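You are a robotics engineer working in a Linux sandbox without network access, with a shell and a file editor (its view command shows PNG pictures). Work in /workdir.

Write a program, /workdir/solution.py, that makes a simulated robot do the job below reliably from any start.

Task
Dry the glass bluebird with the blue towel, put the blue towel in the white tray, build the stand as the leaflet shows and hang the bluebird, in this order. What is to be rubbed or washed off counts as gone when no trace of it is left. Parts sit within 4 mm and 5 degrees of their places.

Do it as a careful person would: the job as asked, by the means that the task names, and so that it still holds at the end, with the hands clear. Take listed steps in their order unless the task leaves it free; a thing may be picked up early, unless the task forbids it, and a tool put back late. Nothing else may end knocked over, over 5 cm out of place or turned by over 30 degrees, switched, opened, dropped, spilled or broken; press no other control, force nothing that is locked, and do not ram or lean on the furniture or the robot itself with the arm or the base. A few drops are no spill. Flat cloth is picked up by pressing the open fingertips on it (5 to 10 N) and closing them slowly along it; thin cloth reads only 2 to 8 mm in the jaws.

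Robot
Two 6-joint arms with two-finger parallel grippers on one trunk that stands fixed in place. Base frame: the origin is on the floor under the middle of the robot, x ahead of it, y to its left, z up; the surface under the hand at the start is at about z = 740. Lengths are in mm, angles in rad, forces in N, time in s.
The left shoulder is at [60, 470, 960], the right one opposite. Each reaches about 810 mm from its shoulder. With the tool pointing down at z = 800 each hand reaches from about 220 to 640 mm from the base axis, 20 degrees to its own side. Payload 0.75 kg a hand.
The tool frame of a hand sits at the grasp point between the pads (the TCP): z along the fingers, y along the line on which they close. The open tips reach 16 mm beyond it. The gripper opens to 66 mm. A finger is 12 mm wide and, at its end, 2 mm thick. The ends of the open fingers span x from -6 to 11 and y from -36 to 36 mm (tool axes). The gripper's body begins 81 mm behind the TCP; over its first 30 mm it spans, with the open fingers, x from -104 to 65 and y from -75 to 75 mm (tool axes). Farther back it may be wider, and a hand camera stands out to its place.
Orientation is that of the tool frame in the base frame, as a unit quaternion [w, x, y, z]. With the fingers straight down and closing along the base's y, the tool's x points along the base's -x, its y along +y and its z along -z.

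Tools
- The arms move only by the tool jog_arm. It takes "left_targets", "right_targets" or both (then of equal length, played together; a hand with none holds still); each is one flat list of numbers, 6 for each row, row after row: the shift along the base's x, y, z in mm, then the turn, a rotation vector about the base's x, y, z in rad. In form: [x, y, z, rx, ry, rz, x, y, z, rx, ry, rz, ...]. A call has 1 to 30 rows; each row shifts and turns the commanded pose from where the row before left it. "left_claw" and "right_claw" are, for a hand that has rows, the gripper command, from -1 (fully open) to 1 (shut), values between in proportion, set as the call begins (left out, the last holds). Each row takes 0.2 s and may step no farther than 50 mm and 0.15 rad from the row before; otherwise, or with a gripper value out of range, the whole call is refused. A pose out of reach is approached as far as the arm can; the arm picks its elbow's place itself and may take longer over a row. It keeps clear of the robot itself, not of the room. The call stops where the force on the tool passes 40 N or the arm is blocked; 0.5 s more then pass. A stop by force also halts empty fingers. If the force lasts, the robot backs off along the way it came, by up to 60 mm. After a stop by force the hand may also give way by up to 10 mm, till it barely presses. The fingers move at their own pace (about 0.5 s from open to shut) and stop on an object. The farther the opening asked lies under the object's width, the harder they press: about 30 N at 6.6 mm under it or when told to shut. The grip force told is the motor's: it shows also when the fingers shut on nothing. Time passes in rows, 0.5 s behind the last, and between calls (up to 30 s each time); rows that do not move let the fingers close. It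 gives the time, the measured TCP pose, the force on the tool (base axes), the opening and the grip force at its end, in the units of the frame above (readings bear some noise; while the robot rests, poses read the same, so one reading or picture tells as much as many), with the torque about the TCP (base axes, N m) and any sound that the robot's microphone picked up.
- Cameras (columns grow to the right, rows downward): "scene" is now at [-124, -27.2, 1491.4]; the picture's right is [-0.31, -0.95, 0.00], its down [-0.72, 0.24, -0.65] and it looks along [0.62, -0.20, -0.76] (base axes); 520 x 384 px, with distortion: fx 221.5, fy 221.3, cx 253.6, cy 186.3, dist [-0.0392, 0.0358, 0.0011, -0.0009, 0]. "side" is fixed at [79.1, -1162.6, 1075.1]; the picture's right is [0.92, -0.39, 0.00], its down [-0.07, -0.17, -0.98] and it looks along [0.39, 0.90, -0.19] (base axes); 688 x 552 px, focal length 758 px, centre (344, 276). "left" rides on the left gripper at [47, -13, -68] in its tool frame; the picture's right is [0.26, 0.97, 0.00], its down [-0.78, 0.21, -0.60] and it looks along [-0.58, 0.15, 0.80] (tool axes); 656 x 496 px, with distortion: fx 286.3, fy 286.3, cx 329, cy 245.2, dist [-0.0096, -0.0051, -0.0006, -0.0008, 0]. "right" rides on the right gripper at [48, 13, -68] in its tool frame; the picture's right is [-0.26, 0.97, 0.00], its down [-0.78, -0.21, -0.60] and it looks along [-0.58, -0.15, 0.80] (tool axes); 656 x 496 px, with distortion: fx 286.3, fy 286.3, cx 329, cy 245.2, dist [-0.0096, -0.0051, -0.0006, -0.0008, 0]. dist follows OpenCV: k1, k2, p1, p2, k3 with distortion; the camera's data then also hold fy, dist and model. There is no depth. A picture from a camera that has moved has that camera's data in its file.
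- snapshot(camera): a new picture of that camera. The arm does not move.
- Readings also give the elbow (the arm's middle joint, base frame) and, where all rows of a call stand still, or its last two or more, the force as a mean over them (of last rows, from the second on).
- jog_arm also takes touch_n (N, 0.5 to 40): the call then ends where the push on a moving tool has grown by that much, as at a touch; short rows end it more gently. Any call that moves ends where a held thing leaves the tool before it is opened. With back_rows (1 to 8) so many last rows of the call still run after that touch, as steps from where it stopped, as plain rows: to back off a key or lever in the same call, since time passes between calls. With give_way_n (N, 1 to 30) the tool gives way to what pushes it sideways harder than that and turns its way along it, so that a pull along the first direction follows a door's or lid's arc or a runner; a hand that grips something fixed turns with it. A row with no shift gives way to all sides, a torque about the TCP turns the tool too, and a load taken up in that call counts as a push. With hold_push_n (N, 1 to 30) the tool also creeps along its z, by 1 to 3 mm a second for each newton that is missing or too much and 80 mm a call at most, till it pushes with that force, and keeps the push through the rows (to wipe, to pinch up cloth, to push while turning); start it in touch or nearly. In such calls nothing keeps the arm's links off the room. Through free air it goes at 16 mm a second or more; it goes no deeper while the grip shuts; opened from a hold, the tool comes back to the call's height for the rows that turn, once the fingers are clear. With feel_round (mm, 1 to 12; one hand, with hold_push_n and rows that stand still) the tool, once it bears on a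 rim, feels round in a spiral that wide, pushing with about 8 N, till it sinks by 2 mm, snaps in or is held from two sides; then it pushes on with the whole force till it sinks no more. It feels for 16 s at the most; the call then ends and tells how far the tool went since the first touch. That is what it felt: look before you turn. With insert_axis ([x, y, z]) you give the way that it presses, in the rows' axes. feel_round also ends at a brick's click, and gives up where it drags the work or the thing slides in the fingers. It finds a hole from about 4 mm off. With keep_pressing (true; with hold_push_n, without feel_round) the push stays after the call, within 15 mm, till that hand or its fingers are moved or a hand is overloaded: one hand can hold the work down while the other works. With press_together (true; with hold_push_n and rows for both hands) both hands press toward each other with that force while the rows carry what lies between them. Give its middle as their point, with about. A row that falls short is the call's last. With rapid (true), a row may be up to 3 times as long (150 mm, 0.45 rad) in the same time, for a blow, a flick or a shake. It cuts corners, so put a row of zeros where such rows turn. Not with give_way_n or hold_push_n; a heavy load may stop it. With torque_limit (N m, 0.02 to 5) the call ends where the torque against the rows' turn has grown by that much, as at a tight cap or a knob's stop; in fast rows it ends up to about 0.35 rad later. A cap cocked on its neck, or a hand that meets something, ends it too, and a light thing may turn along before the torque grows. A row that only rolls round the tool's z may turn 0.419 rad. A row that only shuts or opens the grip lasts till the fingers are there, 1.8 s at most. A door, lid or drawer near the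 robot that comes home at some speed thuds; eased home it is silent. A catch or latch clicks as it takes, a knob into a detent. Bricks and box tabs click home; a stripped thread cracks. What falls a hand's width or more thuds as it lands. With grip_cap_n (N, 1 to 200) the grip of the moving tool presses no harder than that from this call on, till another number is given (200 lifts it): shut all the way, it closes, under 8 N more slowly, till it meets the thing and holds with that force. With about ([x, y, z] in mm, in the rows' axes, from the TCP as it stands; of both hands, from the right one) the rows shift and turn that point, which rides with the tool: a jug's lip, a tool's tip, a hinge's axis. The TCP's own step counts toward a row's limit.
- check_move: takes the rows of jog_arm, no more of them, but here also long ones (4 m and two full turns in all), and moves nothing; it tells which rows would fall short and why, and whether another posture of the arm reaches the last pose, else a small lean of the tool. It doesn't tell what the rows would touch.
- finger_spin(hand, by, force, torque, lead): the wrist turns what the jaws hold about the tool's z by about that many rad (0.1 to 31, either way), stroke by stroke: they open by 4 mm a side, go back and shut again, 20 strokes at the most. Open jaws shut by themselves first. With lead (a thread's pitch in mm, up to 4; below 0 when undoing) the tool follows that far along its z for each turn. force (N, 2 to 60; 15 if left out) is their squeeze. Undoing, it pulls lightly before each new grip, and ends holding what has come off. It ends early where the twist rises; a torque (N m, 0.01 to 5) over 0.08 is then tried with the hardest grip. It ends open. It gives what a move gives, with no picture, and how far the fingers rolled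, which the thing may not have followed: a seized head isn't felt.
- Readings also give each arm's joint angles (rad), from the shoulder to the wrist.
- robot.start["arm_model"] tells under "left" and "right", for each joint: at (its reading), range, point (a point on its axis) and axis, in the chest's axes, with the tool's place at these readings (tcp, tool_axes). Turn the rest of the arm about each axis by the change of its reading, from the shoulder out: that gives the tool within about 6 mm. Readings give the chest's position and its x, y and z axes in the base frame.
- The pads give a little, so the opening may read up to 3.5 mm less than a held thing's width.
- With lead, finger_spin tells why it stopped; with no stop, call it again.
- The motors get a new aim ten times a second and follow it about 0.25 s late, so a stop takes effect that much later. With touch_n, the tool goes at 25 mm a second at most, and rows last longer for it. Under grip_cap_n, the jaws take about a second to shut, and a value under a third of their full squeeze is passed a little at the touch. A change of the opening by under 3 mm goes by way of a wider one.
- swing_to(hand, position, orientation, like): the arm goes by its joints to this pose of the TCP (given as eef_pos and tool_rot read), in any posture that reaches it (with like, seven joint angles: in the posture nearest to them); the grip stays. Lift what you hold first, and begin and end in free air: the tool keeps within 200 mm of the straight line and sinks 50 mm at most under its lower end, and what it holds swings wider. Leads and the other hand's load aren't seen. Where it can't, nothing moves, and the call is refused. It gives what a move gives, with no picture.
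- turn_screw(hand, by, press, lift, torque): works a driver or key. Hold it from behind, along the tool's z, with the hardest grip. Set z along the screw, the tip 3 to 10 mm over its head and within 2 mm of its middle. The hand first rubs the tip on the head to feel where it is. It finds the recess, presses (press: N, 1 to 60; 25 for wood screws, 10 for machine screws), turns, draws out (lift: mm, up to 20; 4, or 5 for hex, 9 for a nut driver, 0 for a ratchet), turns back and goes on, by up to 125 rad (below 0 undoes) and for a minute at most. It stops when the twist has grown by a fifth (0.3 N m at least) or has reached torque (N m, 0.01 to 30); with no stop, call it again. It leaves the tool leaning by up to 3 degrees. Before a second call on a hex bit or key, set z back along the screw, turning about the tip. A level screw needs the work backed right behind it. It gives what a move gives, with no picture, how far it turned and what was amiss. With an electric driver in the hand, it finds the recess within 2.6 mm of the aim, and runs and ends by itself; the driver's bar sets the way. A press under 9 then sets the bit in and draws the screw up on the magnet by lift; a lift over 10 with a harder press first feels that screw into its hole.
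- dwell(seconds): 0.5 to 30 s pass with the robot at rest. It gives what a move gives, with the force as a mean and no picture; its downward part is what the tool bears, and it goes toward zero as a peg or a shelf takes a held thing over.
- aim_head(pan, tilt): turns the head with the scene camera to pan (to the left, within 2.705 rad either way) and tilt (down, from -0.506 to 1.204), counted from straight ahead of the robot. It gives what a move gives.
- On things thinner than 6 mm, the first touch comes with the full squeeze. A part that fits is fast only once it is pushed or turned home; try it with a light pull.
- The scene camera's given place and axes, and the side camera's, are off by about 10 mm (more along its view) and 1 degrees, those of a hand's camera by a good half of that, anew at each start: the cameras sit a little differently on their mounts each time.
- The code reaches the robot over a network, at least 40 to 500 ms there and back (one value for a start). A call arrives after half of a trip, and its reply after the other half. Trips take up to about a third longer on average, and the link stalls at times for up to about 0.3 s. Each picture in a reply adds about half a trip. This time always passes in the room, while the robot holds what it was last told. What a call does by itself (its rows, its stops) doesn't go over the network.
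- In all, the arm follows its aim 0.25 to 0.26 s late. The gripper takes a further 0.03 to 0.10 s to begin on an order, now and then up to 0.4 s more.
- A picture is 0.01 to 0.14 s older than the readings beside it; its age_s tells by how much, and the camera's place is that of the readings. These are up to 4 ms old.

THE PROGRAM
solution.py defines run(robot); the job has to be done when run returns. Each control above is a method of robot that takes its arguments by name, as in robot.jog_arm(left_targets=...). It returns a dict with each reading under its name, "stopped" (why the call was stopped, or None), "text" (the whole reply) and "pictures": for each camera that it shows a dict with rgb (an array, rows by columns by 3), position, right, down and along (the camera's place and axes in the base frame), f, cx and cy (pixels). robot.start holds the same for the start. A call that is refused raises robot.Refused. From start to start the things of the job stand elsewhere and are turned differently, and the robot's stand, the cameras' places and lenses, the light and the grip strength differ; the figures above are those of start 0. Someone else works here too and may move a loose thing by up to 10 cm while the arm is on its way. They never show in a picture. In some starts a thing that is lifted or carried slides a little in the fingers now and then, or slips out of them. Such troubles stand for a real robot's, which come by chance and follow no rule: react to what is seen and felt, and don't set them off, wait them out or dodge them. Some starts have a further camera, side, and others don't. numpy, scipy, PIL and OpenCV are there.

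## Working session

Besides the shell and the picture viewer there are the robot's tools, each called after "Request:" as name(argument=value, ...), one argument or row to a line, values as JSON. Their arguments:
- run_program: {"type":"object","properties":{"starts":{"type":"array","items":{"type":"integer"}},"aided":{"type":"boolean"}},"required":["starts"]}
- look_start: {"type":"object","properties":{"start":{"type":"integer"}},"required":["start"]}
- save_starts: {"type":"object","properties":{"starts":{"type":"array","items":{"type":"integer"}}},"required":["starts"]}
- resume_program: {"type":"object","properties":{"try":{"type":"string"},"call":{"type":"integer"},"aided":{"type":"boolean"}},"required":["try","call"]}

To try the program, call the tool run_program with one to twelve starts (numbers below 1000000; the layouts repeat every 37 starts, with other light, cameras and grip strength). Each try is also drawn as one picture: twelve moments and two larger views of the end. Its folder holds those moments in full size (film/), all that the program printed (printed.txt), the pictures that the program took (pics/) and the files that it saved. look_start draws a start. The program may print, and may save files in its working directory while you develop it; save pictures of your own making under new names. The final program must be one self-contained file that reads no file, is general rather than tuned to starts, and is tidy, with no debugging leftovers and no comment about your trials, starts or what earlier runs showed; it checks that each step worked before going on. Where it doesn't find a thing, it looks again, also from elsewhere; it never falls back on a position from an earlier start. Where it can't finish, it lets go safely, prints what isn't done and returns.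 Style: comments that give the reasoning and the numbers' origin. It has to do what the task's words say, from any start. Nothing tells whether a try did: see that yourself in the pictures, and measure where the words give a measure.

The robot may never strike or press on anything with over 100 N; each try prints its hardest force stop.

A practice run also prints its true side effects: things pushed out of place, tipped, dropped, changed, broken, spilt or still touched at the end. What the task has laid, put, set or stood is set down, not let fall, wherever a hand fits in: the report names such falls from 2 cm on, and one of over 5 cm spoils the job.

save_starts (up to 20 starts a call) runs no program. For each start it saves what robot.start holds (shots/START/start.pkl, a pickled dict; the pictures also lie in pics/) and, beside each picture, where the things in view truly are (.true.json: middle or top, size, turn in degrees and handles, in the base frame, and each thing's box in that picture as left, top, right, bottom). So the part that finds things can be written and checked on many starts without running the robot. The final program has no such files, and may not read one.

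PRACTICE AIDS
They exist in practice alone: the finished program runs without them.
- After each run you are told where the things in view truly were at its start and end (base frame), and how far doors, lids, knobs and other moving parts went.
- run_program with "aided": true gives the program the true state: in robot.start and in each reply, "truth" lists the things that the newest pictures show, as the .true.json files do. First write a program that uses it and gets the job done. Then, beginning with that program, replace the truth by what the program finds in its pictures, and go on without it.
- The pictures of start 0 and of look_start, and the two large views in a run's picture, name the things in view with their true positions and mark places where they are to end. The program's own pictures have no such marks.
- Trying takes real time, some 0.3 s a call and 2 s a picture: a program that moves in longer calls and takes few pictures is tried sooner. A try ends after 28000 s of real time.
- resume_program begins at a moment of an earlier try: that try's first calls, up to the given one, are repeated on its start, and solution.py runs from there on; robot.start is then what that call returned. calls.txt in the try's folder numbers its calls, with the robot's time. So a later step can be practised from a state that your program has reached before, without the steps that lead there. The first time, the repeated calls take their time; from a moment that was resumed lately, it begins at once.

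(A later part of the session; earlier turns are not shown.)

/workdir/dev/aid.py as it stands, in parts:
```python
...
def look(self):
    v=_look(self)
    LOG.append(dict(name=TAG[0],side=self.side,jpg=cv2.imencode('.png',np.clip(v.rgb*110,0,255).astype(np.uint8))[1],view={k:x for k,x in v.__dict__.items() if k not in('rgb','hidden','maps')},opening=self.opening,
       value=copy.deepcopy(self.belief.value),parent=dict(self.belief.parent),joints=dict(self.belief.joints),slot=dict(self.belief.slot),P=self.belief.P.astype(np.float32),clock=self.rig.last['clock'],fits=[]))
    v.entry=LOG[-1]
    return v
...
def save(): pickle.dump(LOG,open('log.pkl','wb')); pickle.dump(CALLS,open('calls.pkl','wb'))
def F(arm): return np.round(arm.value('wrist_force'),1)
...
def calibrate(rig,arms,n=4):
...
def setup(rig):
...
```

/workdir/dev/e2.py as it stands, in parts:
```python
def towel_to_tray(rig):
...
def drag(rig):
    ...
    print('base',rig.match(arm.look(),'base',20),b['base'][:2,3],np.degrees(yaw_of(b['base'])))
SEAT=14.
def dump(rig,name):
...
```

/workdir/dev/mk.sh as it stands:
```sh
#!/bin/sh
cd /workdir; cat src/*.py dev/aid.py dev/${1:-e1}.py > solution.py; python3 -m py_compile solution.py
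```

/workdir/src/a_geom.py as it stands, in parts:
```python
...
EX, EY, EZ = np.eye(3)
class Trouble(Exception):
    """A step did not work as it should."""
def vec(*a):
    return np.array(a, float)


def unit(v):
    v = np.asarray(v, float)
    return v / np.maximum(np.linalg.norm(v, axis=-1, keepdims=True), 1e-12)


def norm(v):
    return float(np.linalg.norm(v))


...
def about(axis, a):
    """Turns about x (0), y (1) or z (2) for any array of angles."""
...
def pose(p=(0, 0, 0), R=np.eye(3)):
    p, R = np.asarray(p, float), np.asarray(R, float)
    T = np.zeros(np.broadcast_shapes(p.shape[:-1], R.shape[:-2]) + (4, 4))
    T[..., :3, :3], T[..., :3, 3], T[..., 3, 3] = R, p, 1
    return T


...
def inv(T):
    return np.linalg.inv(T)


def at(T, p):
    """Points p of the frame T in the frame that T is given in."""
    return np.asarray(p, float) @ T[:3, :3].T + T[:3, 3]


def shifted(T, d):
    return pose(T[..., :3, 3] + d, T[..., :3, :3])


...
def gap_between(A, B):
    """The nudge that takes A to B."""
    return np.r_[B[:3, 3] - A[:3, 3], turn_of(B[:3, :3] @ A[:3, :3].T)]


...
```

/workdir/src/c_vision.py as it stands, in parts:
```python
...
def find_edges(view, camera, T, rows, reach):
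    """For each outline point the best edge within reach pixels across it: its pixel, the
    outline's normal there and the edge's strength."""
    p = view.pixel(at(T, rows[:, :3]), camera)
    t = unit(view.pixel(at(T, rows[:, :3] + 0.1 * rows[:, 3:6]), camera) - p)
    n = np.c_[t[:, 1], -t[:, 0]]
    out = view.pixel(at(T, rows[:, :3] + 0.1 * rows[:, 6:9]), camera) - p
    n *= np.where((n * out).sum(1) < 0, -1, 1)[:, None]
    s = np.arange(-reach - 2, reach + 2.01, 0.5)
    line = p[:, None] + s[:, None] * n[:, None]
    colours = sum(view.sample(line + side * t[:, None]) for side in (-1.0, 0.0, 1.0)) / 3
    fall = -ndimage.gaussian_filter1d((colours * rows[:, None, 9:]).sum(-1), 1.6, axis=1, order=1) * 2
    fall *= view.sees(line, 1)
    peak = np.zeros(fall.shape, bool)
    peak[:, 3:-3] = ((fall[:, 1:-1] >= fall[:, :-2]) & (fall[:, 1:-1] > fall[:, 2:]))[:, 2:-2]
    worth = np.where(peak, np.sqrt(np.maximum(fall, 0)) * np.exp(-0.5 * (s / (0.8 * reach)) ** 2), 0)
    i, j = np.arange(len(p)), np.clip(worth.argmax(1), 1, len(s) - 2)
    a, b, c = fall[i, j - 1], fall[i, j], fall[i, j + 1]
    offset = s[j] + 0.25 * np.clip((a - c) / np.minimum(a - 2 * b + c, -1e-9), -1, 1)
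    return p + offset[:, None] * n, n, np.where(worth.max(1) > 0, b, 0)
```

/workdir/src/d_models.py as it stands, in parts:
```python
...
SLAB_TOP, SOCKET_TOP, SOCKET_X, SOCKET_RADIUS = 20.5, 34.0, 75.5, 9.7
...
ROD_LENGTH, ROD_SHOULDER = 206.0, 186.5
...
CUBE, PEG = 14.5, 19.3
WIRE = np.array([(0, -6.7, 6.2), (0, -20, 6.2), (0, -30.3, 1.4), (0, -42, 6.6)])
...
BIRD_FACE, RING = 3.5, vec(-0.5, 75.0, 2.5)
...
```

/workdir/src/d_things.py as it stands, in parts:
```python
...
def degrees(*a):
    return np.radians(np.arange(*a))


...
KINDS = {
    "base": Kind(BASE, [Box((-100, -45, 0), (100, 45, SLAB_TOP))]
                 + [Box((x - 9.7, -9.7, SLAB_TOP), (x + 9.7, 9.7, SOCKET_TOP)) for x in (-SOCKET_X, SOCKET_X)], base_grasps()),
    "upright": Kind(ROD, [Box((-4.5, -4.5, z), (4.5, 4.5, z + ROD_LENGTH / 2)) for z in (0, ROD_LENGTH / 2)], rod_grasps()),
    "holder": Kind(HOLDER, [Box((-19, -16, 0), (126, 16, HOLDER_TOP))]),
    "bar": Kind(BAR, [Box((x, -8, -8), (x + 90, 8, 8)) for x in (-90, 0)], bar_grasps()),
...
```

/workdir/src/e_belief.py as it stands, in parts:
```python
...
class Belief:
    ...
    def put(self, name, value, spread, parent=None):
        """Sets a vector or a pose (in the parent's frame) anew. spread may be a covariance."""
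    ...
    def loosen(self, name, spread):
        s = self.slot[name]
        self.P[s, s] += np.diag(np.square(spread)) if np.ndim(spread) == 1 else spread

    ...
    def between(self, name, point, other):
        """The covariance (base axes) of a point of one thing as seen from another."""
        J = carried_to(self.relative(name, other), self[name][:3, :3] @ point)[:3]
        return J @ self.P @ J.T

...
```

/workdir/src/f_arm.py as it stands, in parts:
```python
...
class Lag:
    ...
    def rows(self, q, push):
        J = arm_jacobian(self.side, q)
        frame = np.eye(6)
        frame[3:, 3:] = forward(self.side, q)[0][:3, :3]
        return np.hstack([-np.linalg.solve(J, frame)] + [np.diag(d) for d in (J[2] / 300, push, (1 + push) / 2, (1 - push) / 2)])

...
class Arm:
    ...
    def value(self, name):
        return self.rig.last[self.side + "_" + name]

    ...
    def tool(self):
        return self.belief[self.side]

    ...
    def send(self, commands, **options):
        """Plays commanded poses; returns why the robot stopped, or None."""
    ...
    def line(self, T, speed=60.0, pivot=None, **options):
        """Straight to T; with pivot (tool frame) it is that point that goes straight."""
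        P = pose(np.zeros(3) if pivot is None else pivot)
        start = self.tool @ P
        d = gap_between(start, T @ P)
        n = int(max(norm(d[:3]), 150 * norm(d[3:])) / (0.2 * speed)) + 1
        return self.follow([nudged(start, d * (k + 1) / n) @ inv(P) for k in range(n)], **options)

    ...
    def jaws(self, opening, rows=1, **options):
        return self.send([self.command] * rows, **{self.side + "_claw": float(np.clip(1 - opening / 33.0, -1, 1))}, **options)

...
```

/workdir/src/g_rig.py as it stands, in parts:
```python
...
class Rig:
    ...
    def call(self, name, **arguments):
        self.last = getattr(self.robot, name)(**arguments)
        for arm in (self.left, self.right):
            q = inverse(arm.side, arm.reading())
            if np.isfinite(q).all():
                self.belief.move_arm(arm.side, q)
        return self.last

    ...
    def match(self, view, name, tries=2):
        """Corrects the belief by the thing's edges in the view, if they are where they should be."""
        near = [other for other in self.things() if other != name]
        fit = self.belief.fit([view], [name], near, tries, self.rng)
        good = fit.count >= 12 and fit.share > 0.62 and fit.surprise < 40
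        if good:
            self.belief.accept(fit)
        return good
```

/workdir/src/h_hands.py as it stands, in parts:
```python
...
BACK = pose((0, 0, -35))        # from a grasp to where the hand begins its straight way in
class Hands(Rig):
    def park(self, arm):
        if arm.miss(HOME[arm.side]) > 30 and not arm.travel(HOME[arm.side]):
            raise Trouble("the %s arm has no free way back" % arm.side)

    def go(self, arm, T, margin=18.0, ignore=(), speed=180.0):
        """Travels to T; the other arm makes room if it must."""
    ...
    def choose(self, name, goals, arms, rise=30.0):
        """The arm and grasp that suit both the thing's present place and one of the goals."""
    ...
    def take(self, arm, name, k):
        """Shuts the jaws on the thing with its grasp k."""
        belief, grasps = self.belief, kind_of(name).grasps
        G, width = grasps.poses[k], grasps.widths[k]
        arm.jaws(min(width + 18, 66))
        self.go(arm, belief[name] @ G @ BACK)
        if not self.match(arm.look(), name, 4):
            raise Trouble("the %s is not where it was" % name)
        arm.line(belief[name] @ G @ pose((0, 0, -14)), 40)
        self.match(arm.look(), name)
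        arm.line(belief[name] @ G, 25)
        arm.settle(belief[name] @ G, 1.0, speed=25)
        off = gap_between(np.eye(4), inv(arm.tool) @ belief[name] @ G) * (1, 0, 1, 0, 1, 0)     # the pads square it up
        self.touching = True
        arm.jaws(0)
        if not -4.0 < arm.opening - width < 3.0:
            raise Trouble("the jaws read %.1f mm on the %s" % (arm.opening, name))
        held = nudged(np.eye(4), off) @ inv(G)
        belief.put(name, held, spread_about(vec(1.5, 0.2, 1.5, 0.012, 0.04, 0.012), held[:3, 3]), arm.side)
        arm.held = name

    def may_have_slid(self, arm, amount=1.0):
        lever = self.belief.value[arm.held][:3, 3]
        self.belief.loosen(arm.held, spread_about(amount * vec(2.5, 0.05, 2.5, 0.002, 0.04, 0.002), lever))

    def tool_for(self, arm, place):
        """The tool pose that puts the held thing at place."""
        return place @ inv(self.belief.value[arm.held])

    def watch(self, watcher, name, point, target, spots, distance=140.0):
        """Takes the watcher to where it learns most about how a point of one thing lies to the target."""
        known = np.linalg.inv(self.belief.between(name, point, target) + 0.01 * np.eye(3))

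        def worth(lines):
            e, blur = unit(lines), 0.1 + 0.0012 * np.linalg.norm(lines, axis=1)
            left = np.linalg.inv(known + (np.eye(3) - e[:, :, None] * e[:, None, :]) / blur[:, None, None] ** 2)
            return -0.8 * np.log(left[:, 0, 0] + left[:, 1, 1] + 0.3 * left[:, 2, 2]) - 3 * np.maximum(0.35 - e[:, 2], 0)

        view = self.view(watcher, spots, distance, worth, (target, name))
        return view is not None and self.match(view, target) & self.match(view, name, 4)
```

View /workdir/dev/m2.png

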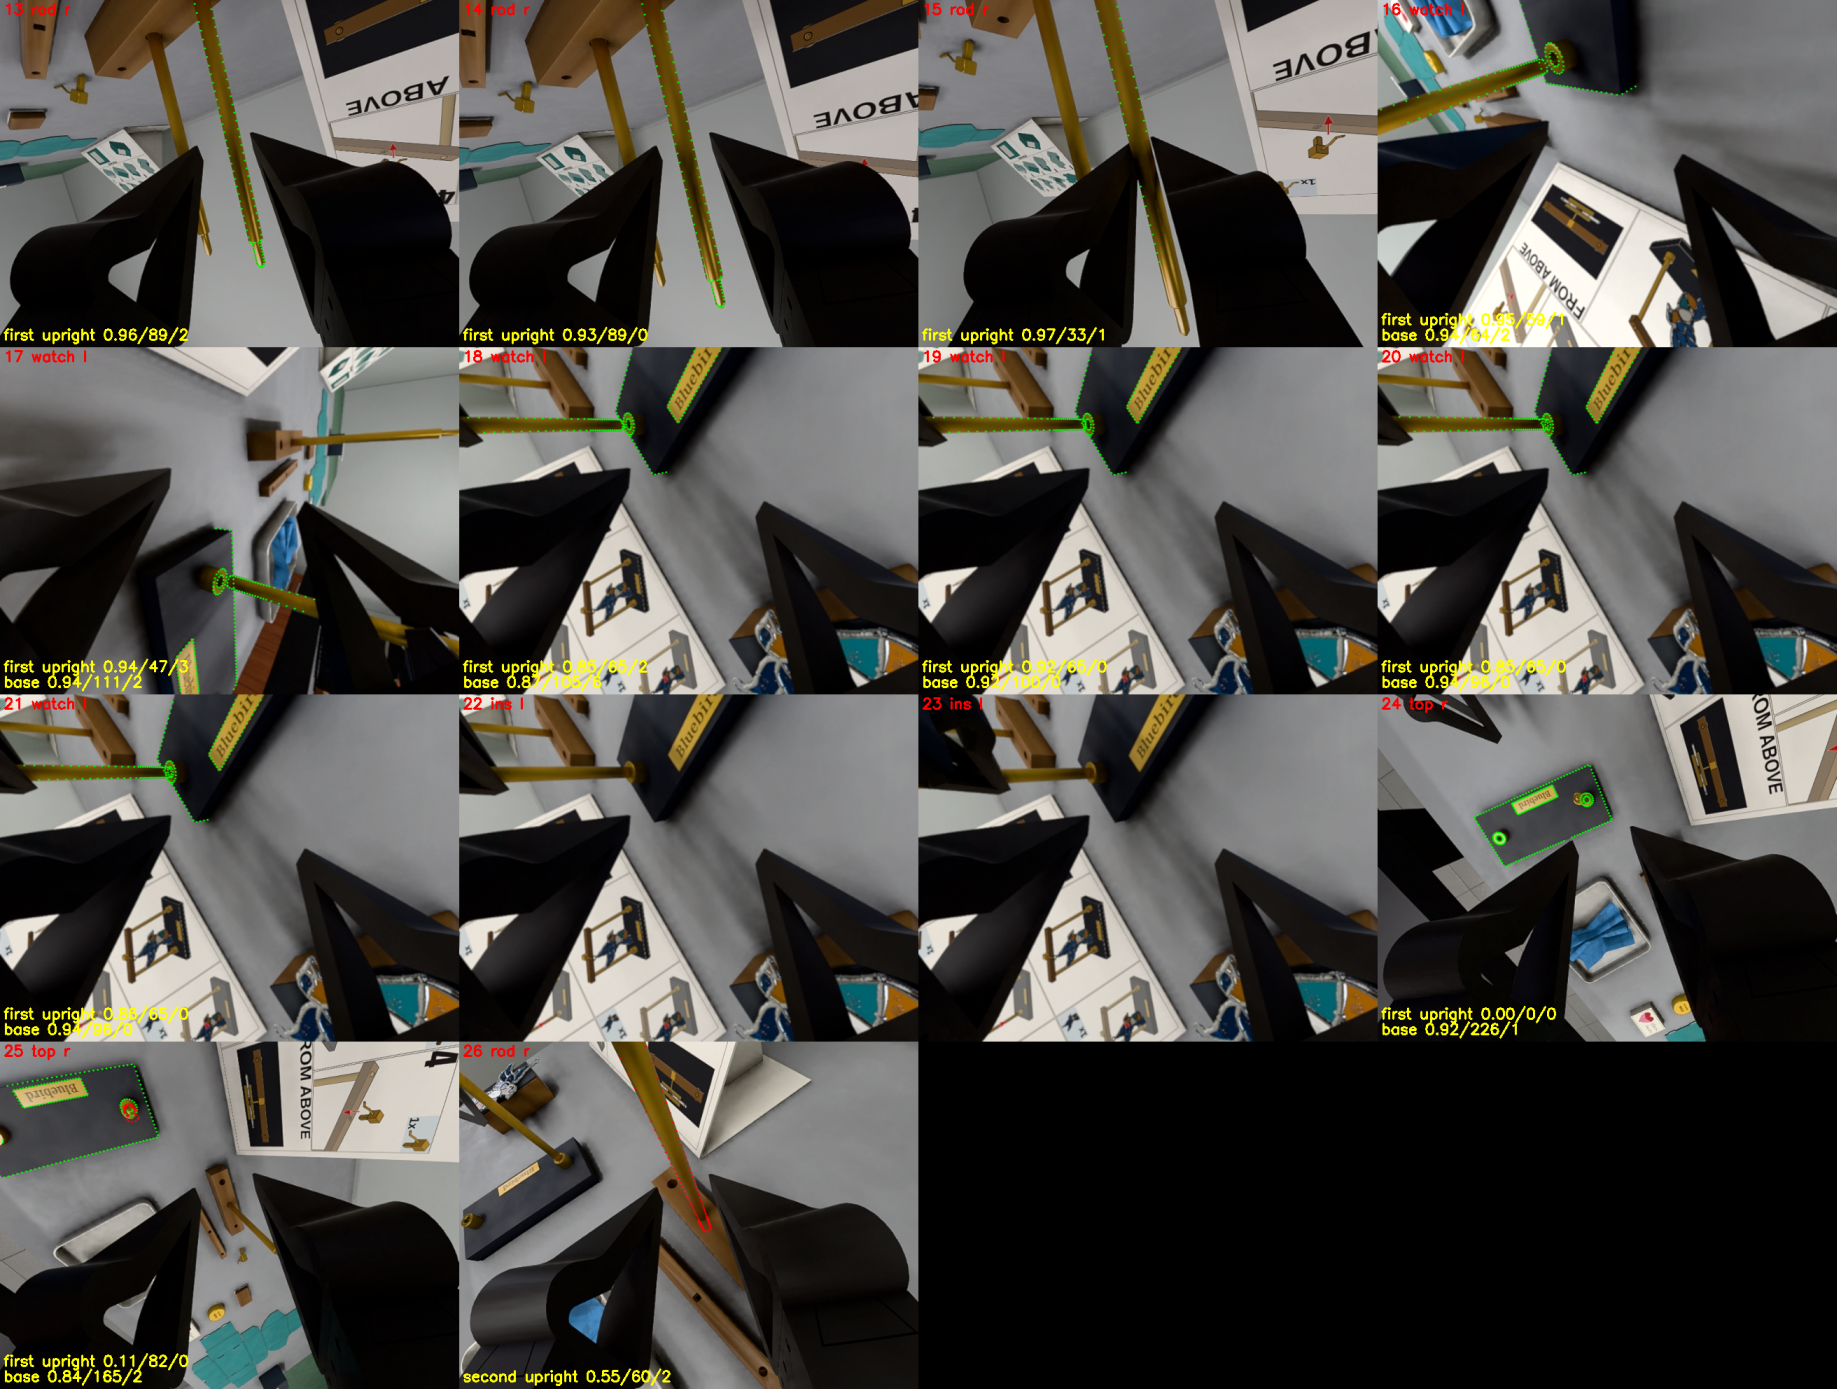

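View /workdir/dev/m.png

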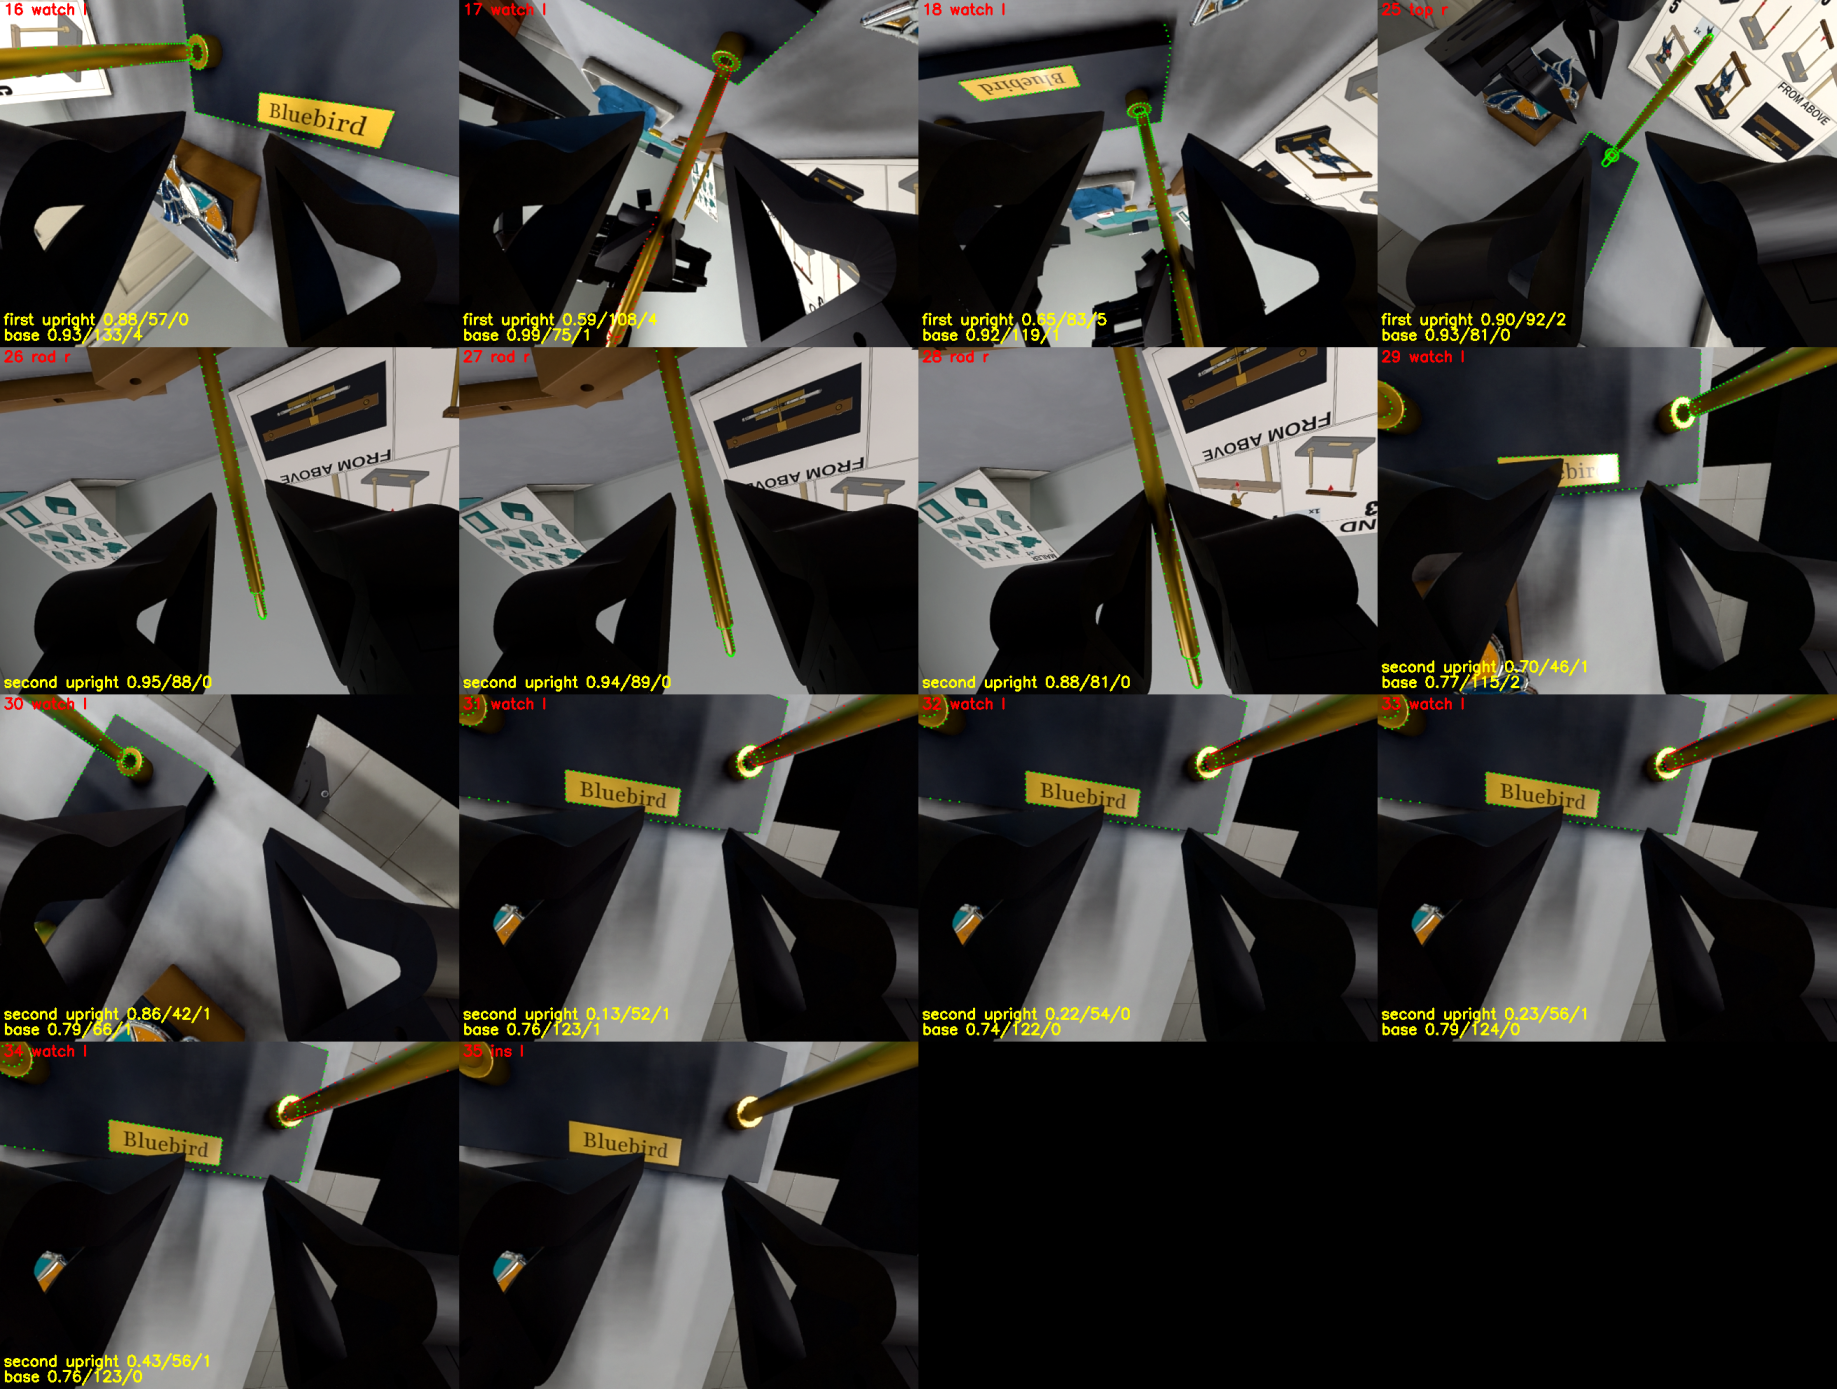

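```bash
cd /workdir; python3 - <<'E'
p='/workdir/src/c_vision.py'; s=open(p).read()
s=s.replace('''    """For each outline point the best edge within reach pixels across it: its pixel, the
    outline's normal there and the edge's strength."""''','''    """For each outline point the best edge within reach units across it: its pixel, the outline's
    normal there (units to a pixel) and the edge's strength. A unit is 0.8 px and 0.25 mm together."""''')
s=s.replace('''    n *= np.where((n * out).sum(1) < 0, -1, 1)[:, None]
''','''    size = 0.8 + 0.25 * view.focal[0] / np.linalg.norm(at(T, rows[:, :3]) - camera[:3, 3], axis=1)
    n *= np.where((n * out).sum(1) < 0, -size, size)[:, None]
''').replace("return p + offset[:, None] * n, n, np.where","return p + offset[:, None] * n, n / size[:, None] ** 2, np.where")
open(p,'w').write(s)
p='/workdir/src/g_rig.py'; s=open(p).read()
s=s.replace('fit.share > 0.62','fit.share > 0.45')
open(p,'w').write(s)
p='/workdir/src/h_hands.py'; s=open(p).read()
a=s.index('    def watch(')
s=s[:a]+'''    def watch(self, watcher, name, point, target, also=(), distance=140.0, steepest=0.7):
        """Takes the watcher to where it learns most about how a point of one thing lies to the target."""
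        known = np.linalg.inv(self.belief.between(name, point, target) + 0.01 * np.eye(3))

        def worth(lines):
            e, blur = unit(lines), 0.1 + 0.0012 * np.linalg.norm(lines, axis=1)
            left = np.linalg.inv(known + (np.eye(3) - e[:, :, None] * e[:, None, :]) / blur[:, None, None] ** 2)
            slope = np.maximum(0.3 - e[:, 2], e[:, 2] - steepest).clip(0)
            return -0.8 * np.log(left[:, 0, 0] + left[:, 1, 1] + 0.3 * left[:, 2, 2]) - 8 * slope

        spots = at(self.belief[name], point) + np.vstack([np.zeros(3), 18 * np.eye(3), -18 * np.eye(3)])
        view = self.view(watcher, spots, distance, worth, (target, name, *also))
        return view is not None and [self.match(view, other) for other in (*also, target, name)]
'''
open(p,'w').write(s)
p='/workdir/dev/e2.py'; s=open(p).read()
s=s[:s.index('SEAT=14.')]+'''SEAT=4.
def sd(b,n,p,t): return np.sqrt(np.diag(b.between(n,np.array(p,float),t))).round(2)
def off(A,B): return gap_between(A,B)*vec(1,1,1,57.3,57.3,57.3)
def rod(rig,name,x):
    b=rig.belief; L,R=rig.left,rig.right; TAG[0]='rod'
    goals=np.array([b['base']@pose((x,0,SEAT),about(2,a)) for a in degrees(0,360,15)])
    c,arm,k,j=rig.choose(name,goals,[R],45)
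    rig.take(arm,name,k)
    arm.line(shifted(arm.tool,(0,0,50)),40); rig.touching=False; rig.match(arm.look(),name)
    place=lambda h: b['base']@pose((x,0,SOCKET_TOP+h),about(2,np.radians(15*j)))
    rig.go(arm,rig.tool_for(arm,place(30))); rig.may_have_slid(arm)
    arm.line(rig.tool_for(arm,place(10)),40); TAG[0]='watch'
    for i in range(2): print(rig.watch(L,name,vec(0,0,0),'base'),end='')
    for h in (5,2):
        arm.line(rig.tool_for(arm,place(h)),20); v=L.look(); rig.match(v,'base'); rig.match(v,name)
    print(off(place(0),b[name]),end=' ')
    rig.touching=True; TAG[0]='ins'
    arm.line(rig.tool_for(arm,place(-7)),15); print('down',gap_between(place(0),b[name])[:3],end=' ')
    if gap_between(place(0),b[name])[2]>-3:
        arm.send([arm.command]*2,hold_push_n=8,feel_round=4,insert_axis=[0,0,-1]); print(rig.last['text'][:260]); print('felt',gap_between(place(0),b[name])[:3],F(arm)); L.look()
    arm.line(rig.tool_for(arm,place(-33)),25); print(gap_between(place(0),b[name])[:3],F(arm))
    arm.jaws(30); arm.held=None; b.put(name,pose((x,0,SEAT)),vec(.2,.2,.2,.012,.012,.001),'base'); arm.line(arm.tool@BACK); rig.touching=False
RODS=('first upright','second upright')
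def bar(rig):
    b=rig.belief; L,R=rig.left,rig.right; TAG[0]='bar'; name='bar'
    flips=[about(2,a)@about(0,c) for a in (0,np.pi) for c in (0,np.pi)]; H=SEAT+ROD_SHOULDER+8
    c,arm,k,j=rig.choose(name,[b['base']@pose((0,0,H),f) for f in flips],[R]); G=KINDS[name].grasps.poses[k]; print('bar',c,G[:3,3],G[:3,2])
    rig.take(arm,name,k); print('gap',arm.opening)
    arm.line(shifted(arm.tool,(0,0,40)),40); rig.touching=False; print(rig.match(arm.look(),name),off(inv(G),b.value[name]))
    def place(h):
        tips=[at(b[r],(0,0,ROD_LENGTH)) for r in RODS]; d=tips[1]-tips[0]
        return pose((tips[0]+tips[1])/2+(8+h)*EZ,about(2,np.arctan2(d[1],d[0]))@flips[j])
    rig.go(arm,rig.tool_for(arm,place(30))); rig.may_have_slid(arm); arm.line(rig.tool_for(arm,place(10)),40); TAG[0]='wbar'
    for i in range(4):
        r=RODS[i%2]; pt=at(inv(b[name]),at(b[r],(0,0,ROD_LENGTH+10)))
        print(rig.watch(L,name,pt,r,('base',RODS[1-i%2])),[at(b.value[q],(0,0,206)) for q in RODS])
    def ends(): return [at(inv(b['base']),at(b[name],at(inv(place(0)),at(b[r],(0,0,206)))))-at(b.value[r],(0,0,206)) for r in RODS]
    for h in (5,2):
        arm.line(rig.tool_for(arm,place(h)),20); v=L.look(); print([rig.match(v,q) for q in (*RODS,name)],ends())
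    rig.touching=True; TAG[0]='ibar'
    for h in (-7,-14,-23):
        arm.line(rig.tool_for(arm,place(h)),15); print('down',ends(),F(arm)); L.look()
    arm.jaws(34); arm.held=None; b.put(name,pose((0,0,H)),vec(2,2,.5,.02,.005,.02),'base'); arm.line(arm.tool@BACK); rig.touching=False
    print(rig.match(arm.look(),name),b.value[name][:3,3])
def hook(rig):
    b=rig.belief; L,R=rig.left,rig.right; TAG[0]='hook'; name='hook'
    place=lambda h: b['bar']@pose((0,0,8+PEG+h))
    c,arm,k,j=rig.choose(name,[place(-PEG)],[R])
    if arm is None: raise Trouble('no hook grasp')
    G=KINDS[name].grasps.poses[k]; print('hook',c,G[:3,3],G[:3,2])
    for i in range(2): print(rig.watch(R,name,vec(0,0,7),'base',steepest=.95),end='')
    rig.take(arm,name,k); print('gap',arm.opening)
    arm.line(shifted(arm.tool,(0,0,40)),40); rig.touching=False; print(rig.match(arm.look(),name,4),off(inv(G),b.value[name]))
    rig.go(arm,rig.tool_for(arm,place(30))); rig.may_have_slid(arm); arm.line(rig.tool_for(arm,place(10)),40); TAG[0]='whook'
    print(rig.match(arm.look(),name,4))
    for i in range(3): print(rig.watch(L,name,vec(0,0,-PEG),'bar',distance=120),off(place(0),b[name]),sd(b,name,(0,0,-PEG),'bar'))
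    for h in (5,2):
        arm.line(rig.tool_for(arm,place(h)),20); v=L.look(); print([rig.match(v,q) for q in ('bar',name)],off(place(0),b[name]))
    rig.touching=True; TAG[0]='ihook'
    for h in (-7,-14,-22):
        arm.line(rig.tool_for(arm,place(h)),15); print('down',off(place(0),b[name]),F(arm)); L.look()
    arm.jaws(30); arm.held=None; b.put(name,pose((0,0,8)),vec(.3,.3,.5,.03,.03,.05),'bar'); b.loosen('bar',vec(1.5,1.5,.1,.01,.001,.01)); arm.line(arm.tool@BACK); rig.touching=False
    v=arm.look(); print(rig.match(v,'bar'),rig.match(v,name),off(pose((0,0,8)),b.value[name]))
def bird(rig):
    b=rig.belief; L,R=rig.left,rig.right; TAG[0]='bird'; name='bird'; rig.park(R)
    def place(p): return pose(at(b['hook'],p),b['base'][:3,:3]@about(0,np.pi/2))@pose(-RING)
    c,arm,k,j=rig.choose(name,[place(WIRE[2])],[L])
    if arm is None: raise Trouble('no bird grasp')
    G=KINDS[name].grasps.poses[k]; print('bird',c,G[:3,2])
    rig.take(arm,name,k); print('gap',arm.opening,off(inv(G),b.value[name]))
    arm.line(shifted(arm.tool,(0,0,15)),20); rig.may_have_slid(arm); print(rig.match(arm.look(),name,4),off(inv(G),b.value[name]),arm.opening)
    arm.line(shifted(arm.tool,(0,0,40)),40); rig.touching=False
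    rig.go(arm,rig.tool_for(arm,place((0,-85,8))),speed=100); rig.may_have_slid(arm); print(rig.match(arm.look(),name,4),off(inv(G),b.value[name]),arm.opening)
    arm.line(rig.tool_for(arm,place((0,-54,8))),40); TAG[0]='wbird'
    for i in range(2): print(rig.watch(R,name,RING,'hook',('bar',),distance=170),off(place((0,-54,8)),b[name]),sd(b,name,RING,'hook'))
    TAG[0]='ibird'
    for p in ((0,-48,8),(0,-40,5.5),(0,-30.3,1.4),(0,-30.3,-5)):
        arm.line(rig.tool_for(arm,place(p)),15); print(at(inv(b['hook']),at(b[name],RING)),F(arm)); R.look()
    rig.touching=True; arm.jaws(54,3); arm.held=None; R.look(); arm.line(arm.tool@pose((0,0,-60)),30); R.look(); arm.look(); arm.line(arm.tool@pose((0,0,-60)),30); rig.call('dwell',seconds=4); arm.look(); R.look()
def run(robot):
  try:
    rig=Hands(robot); setup(rig); b=rig.belief; L,R=rig.left,rig.right
    calibrate(rig,[R,L],3); rig.park(L)
    TAG[0]='towel'; towel_to_tray(rig); rig.park(R); drag(rig)
    rod(rig,'first upright',-SOCKET_X); rod(rig,'second upright',SOCKET_X); bar(rig); hook(rig); bird(rig)
  except Trouble as e: print('TROUBLE',e)
  finally: save()
'''
open(p,'w').write(s)
p='/workdir/src/h_hands.py'; s=open(p).read()
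s=s.replace('''        arm.jaws(min(width + 18, 66))''','''        arm.jaws(min(width + (10 if name == "bird" else 18), 66))''')
open(p,'w').write(s)
E
dev/mk.sh e2
```

```text
(no output)
```

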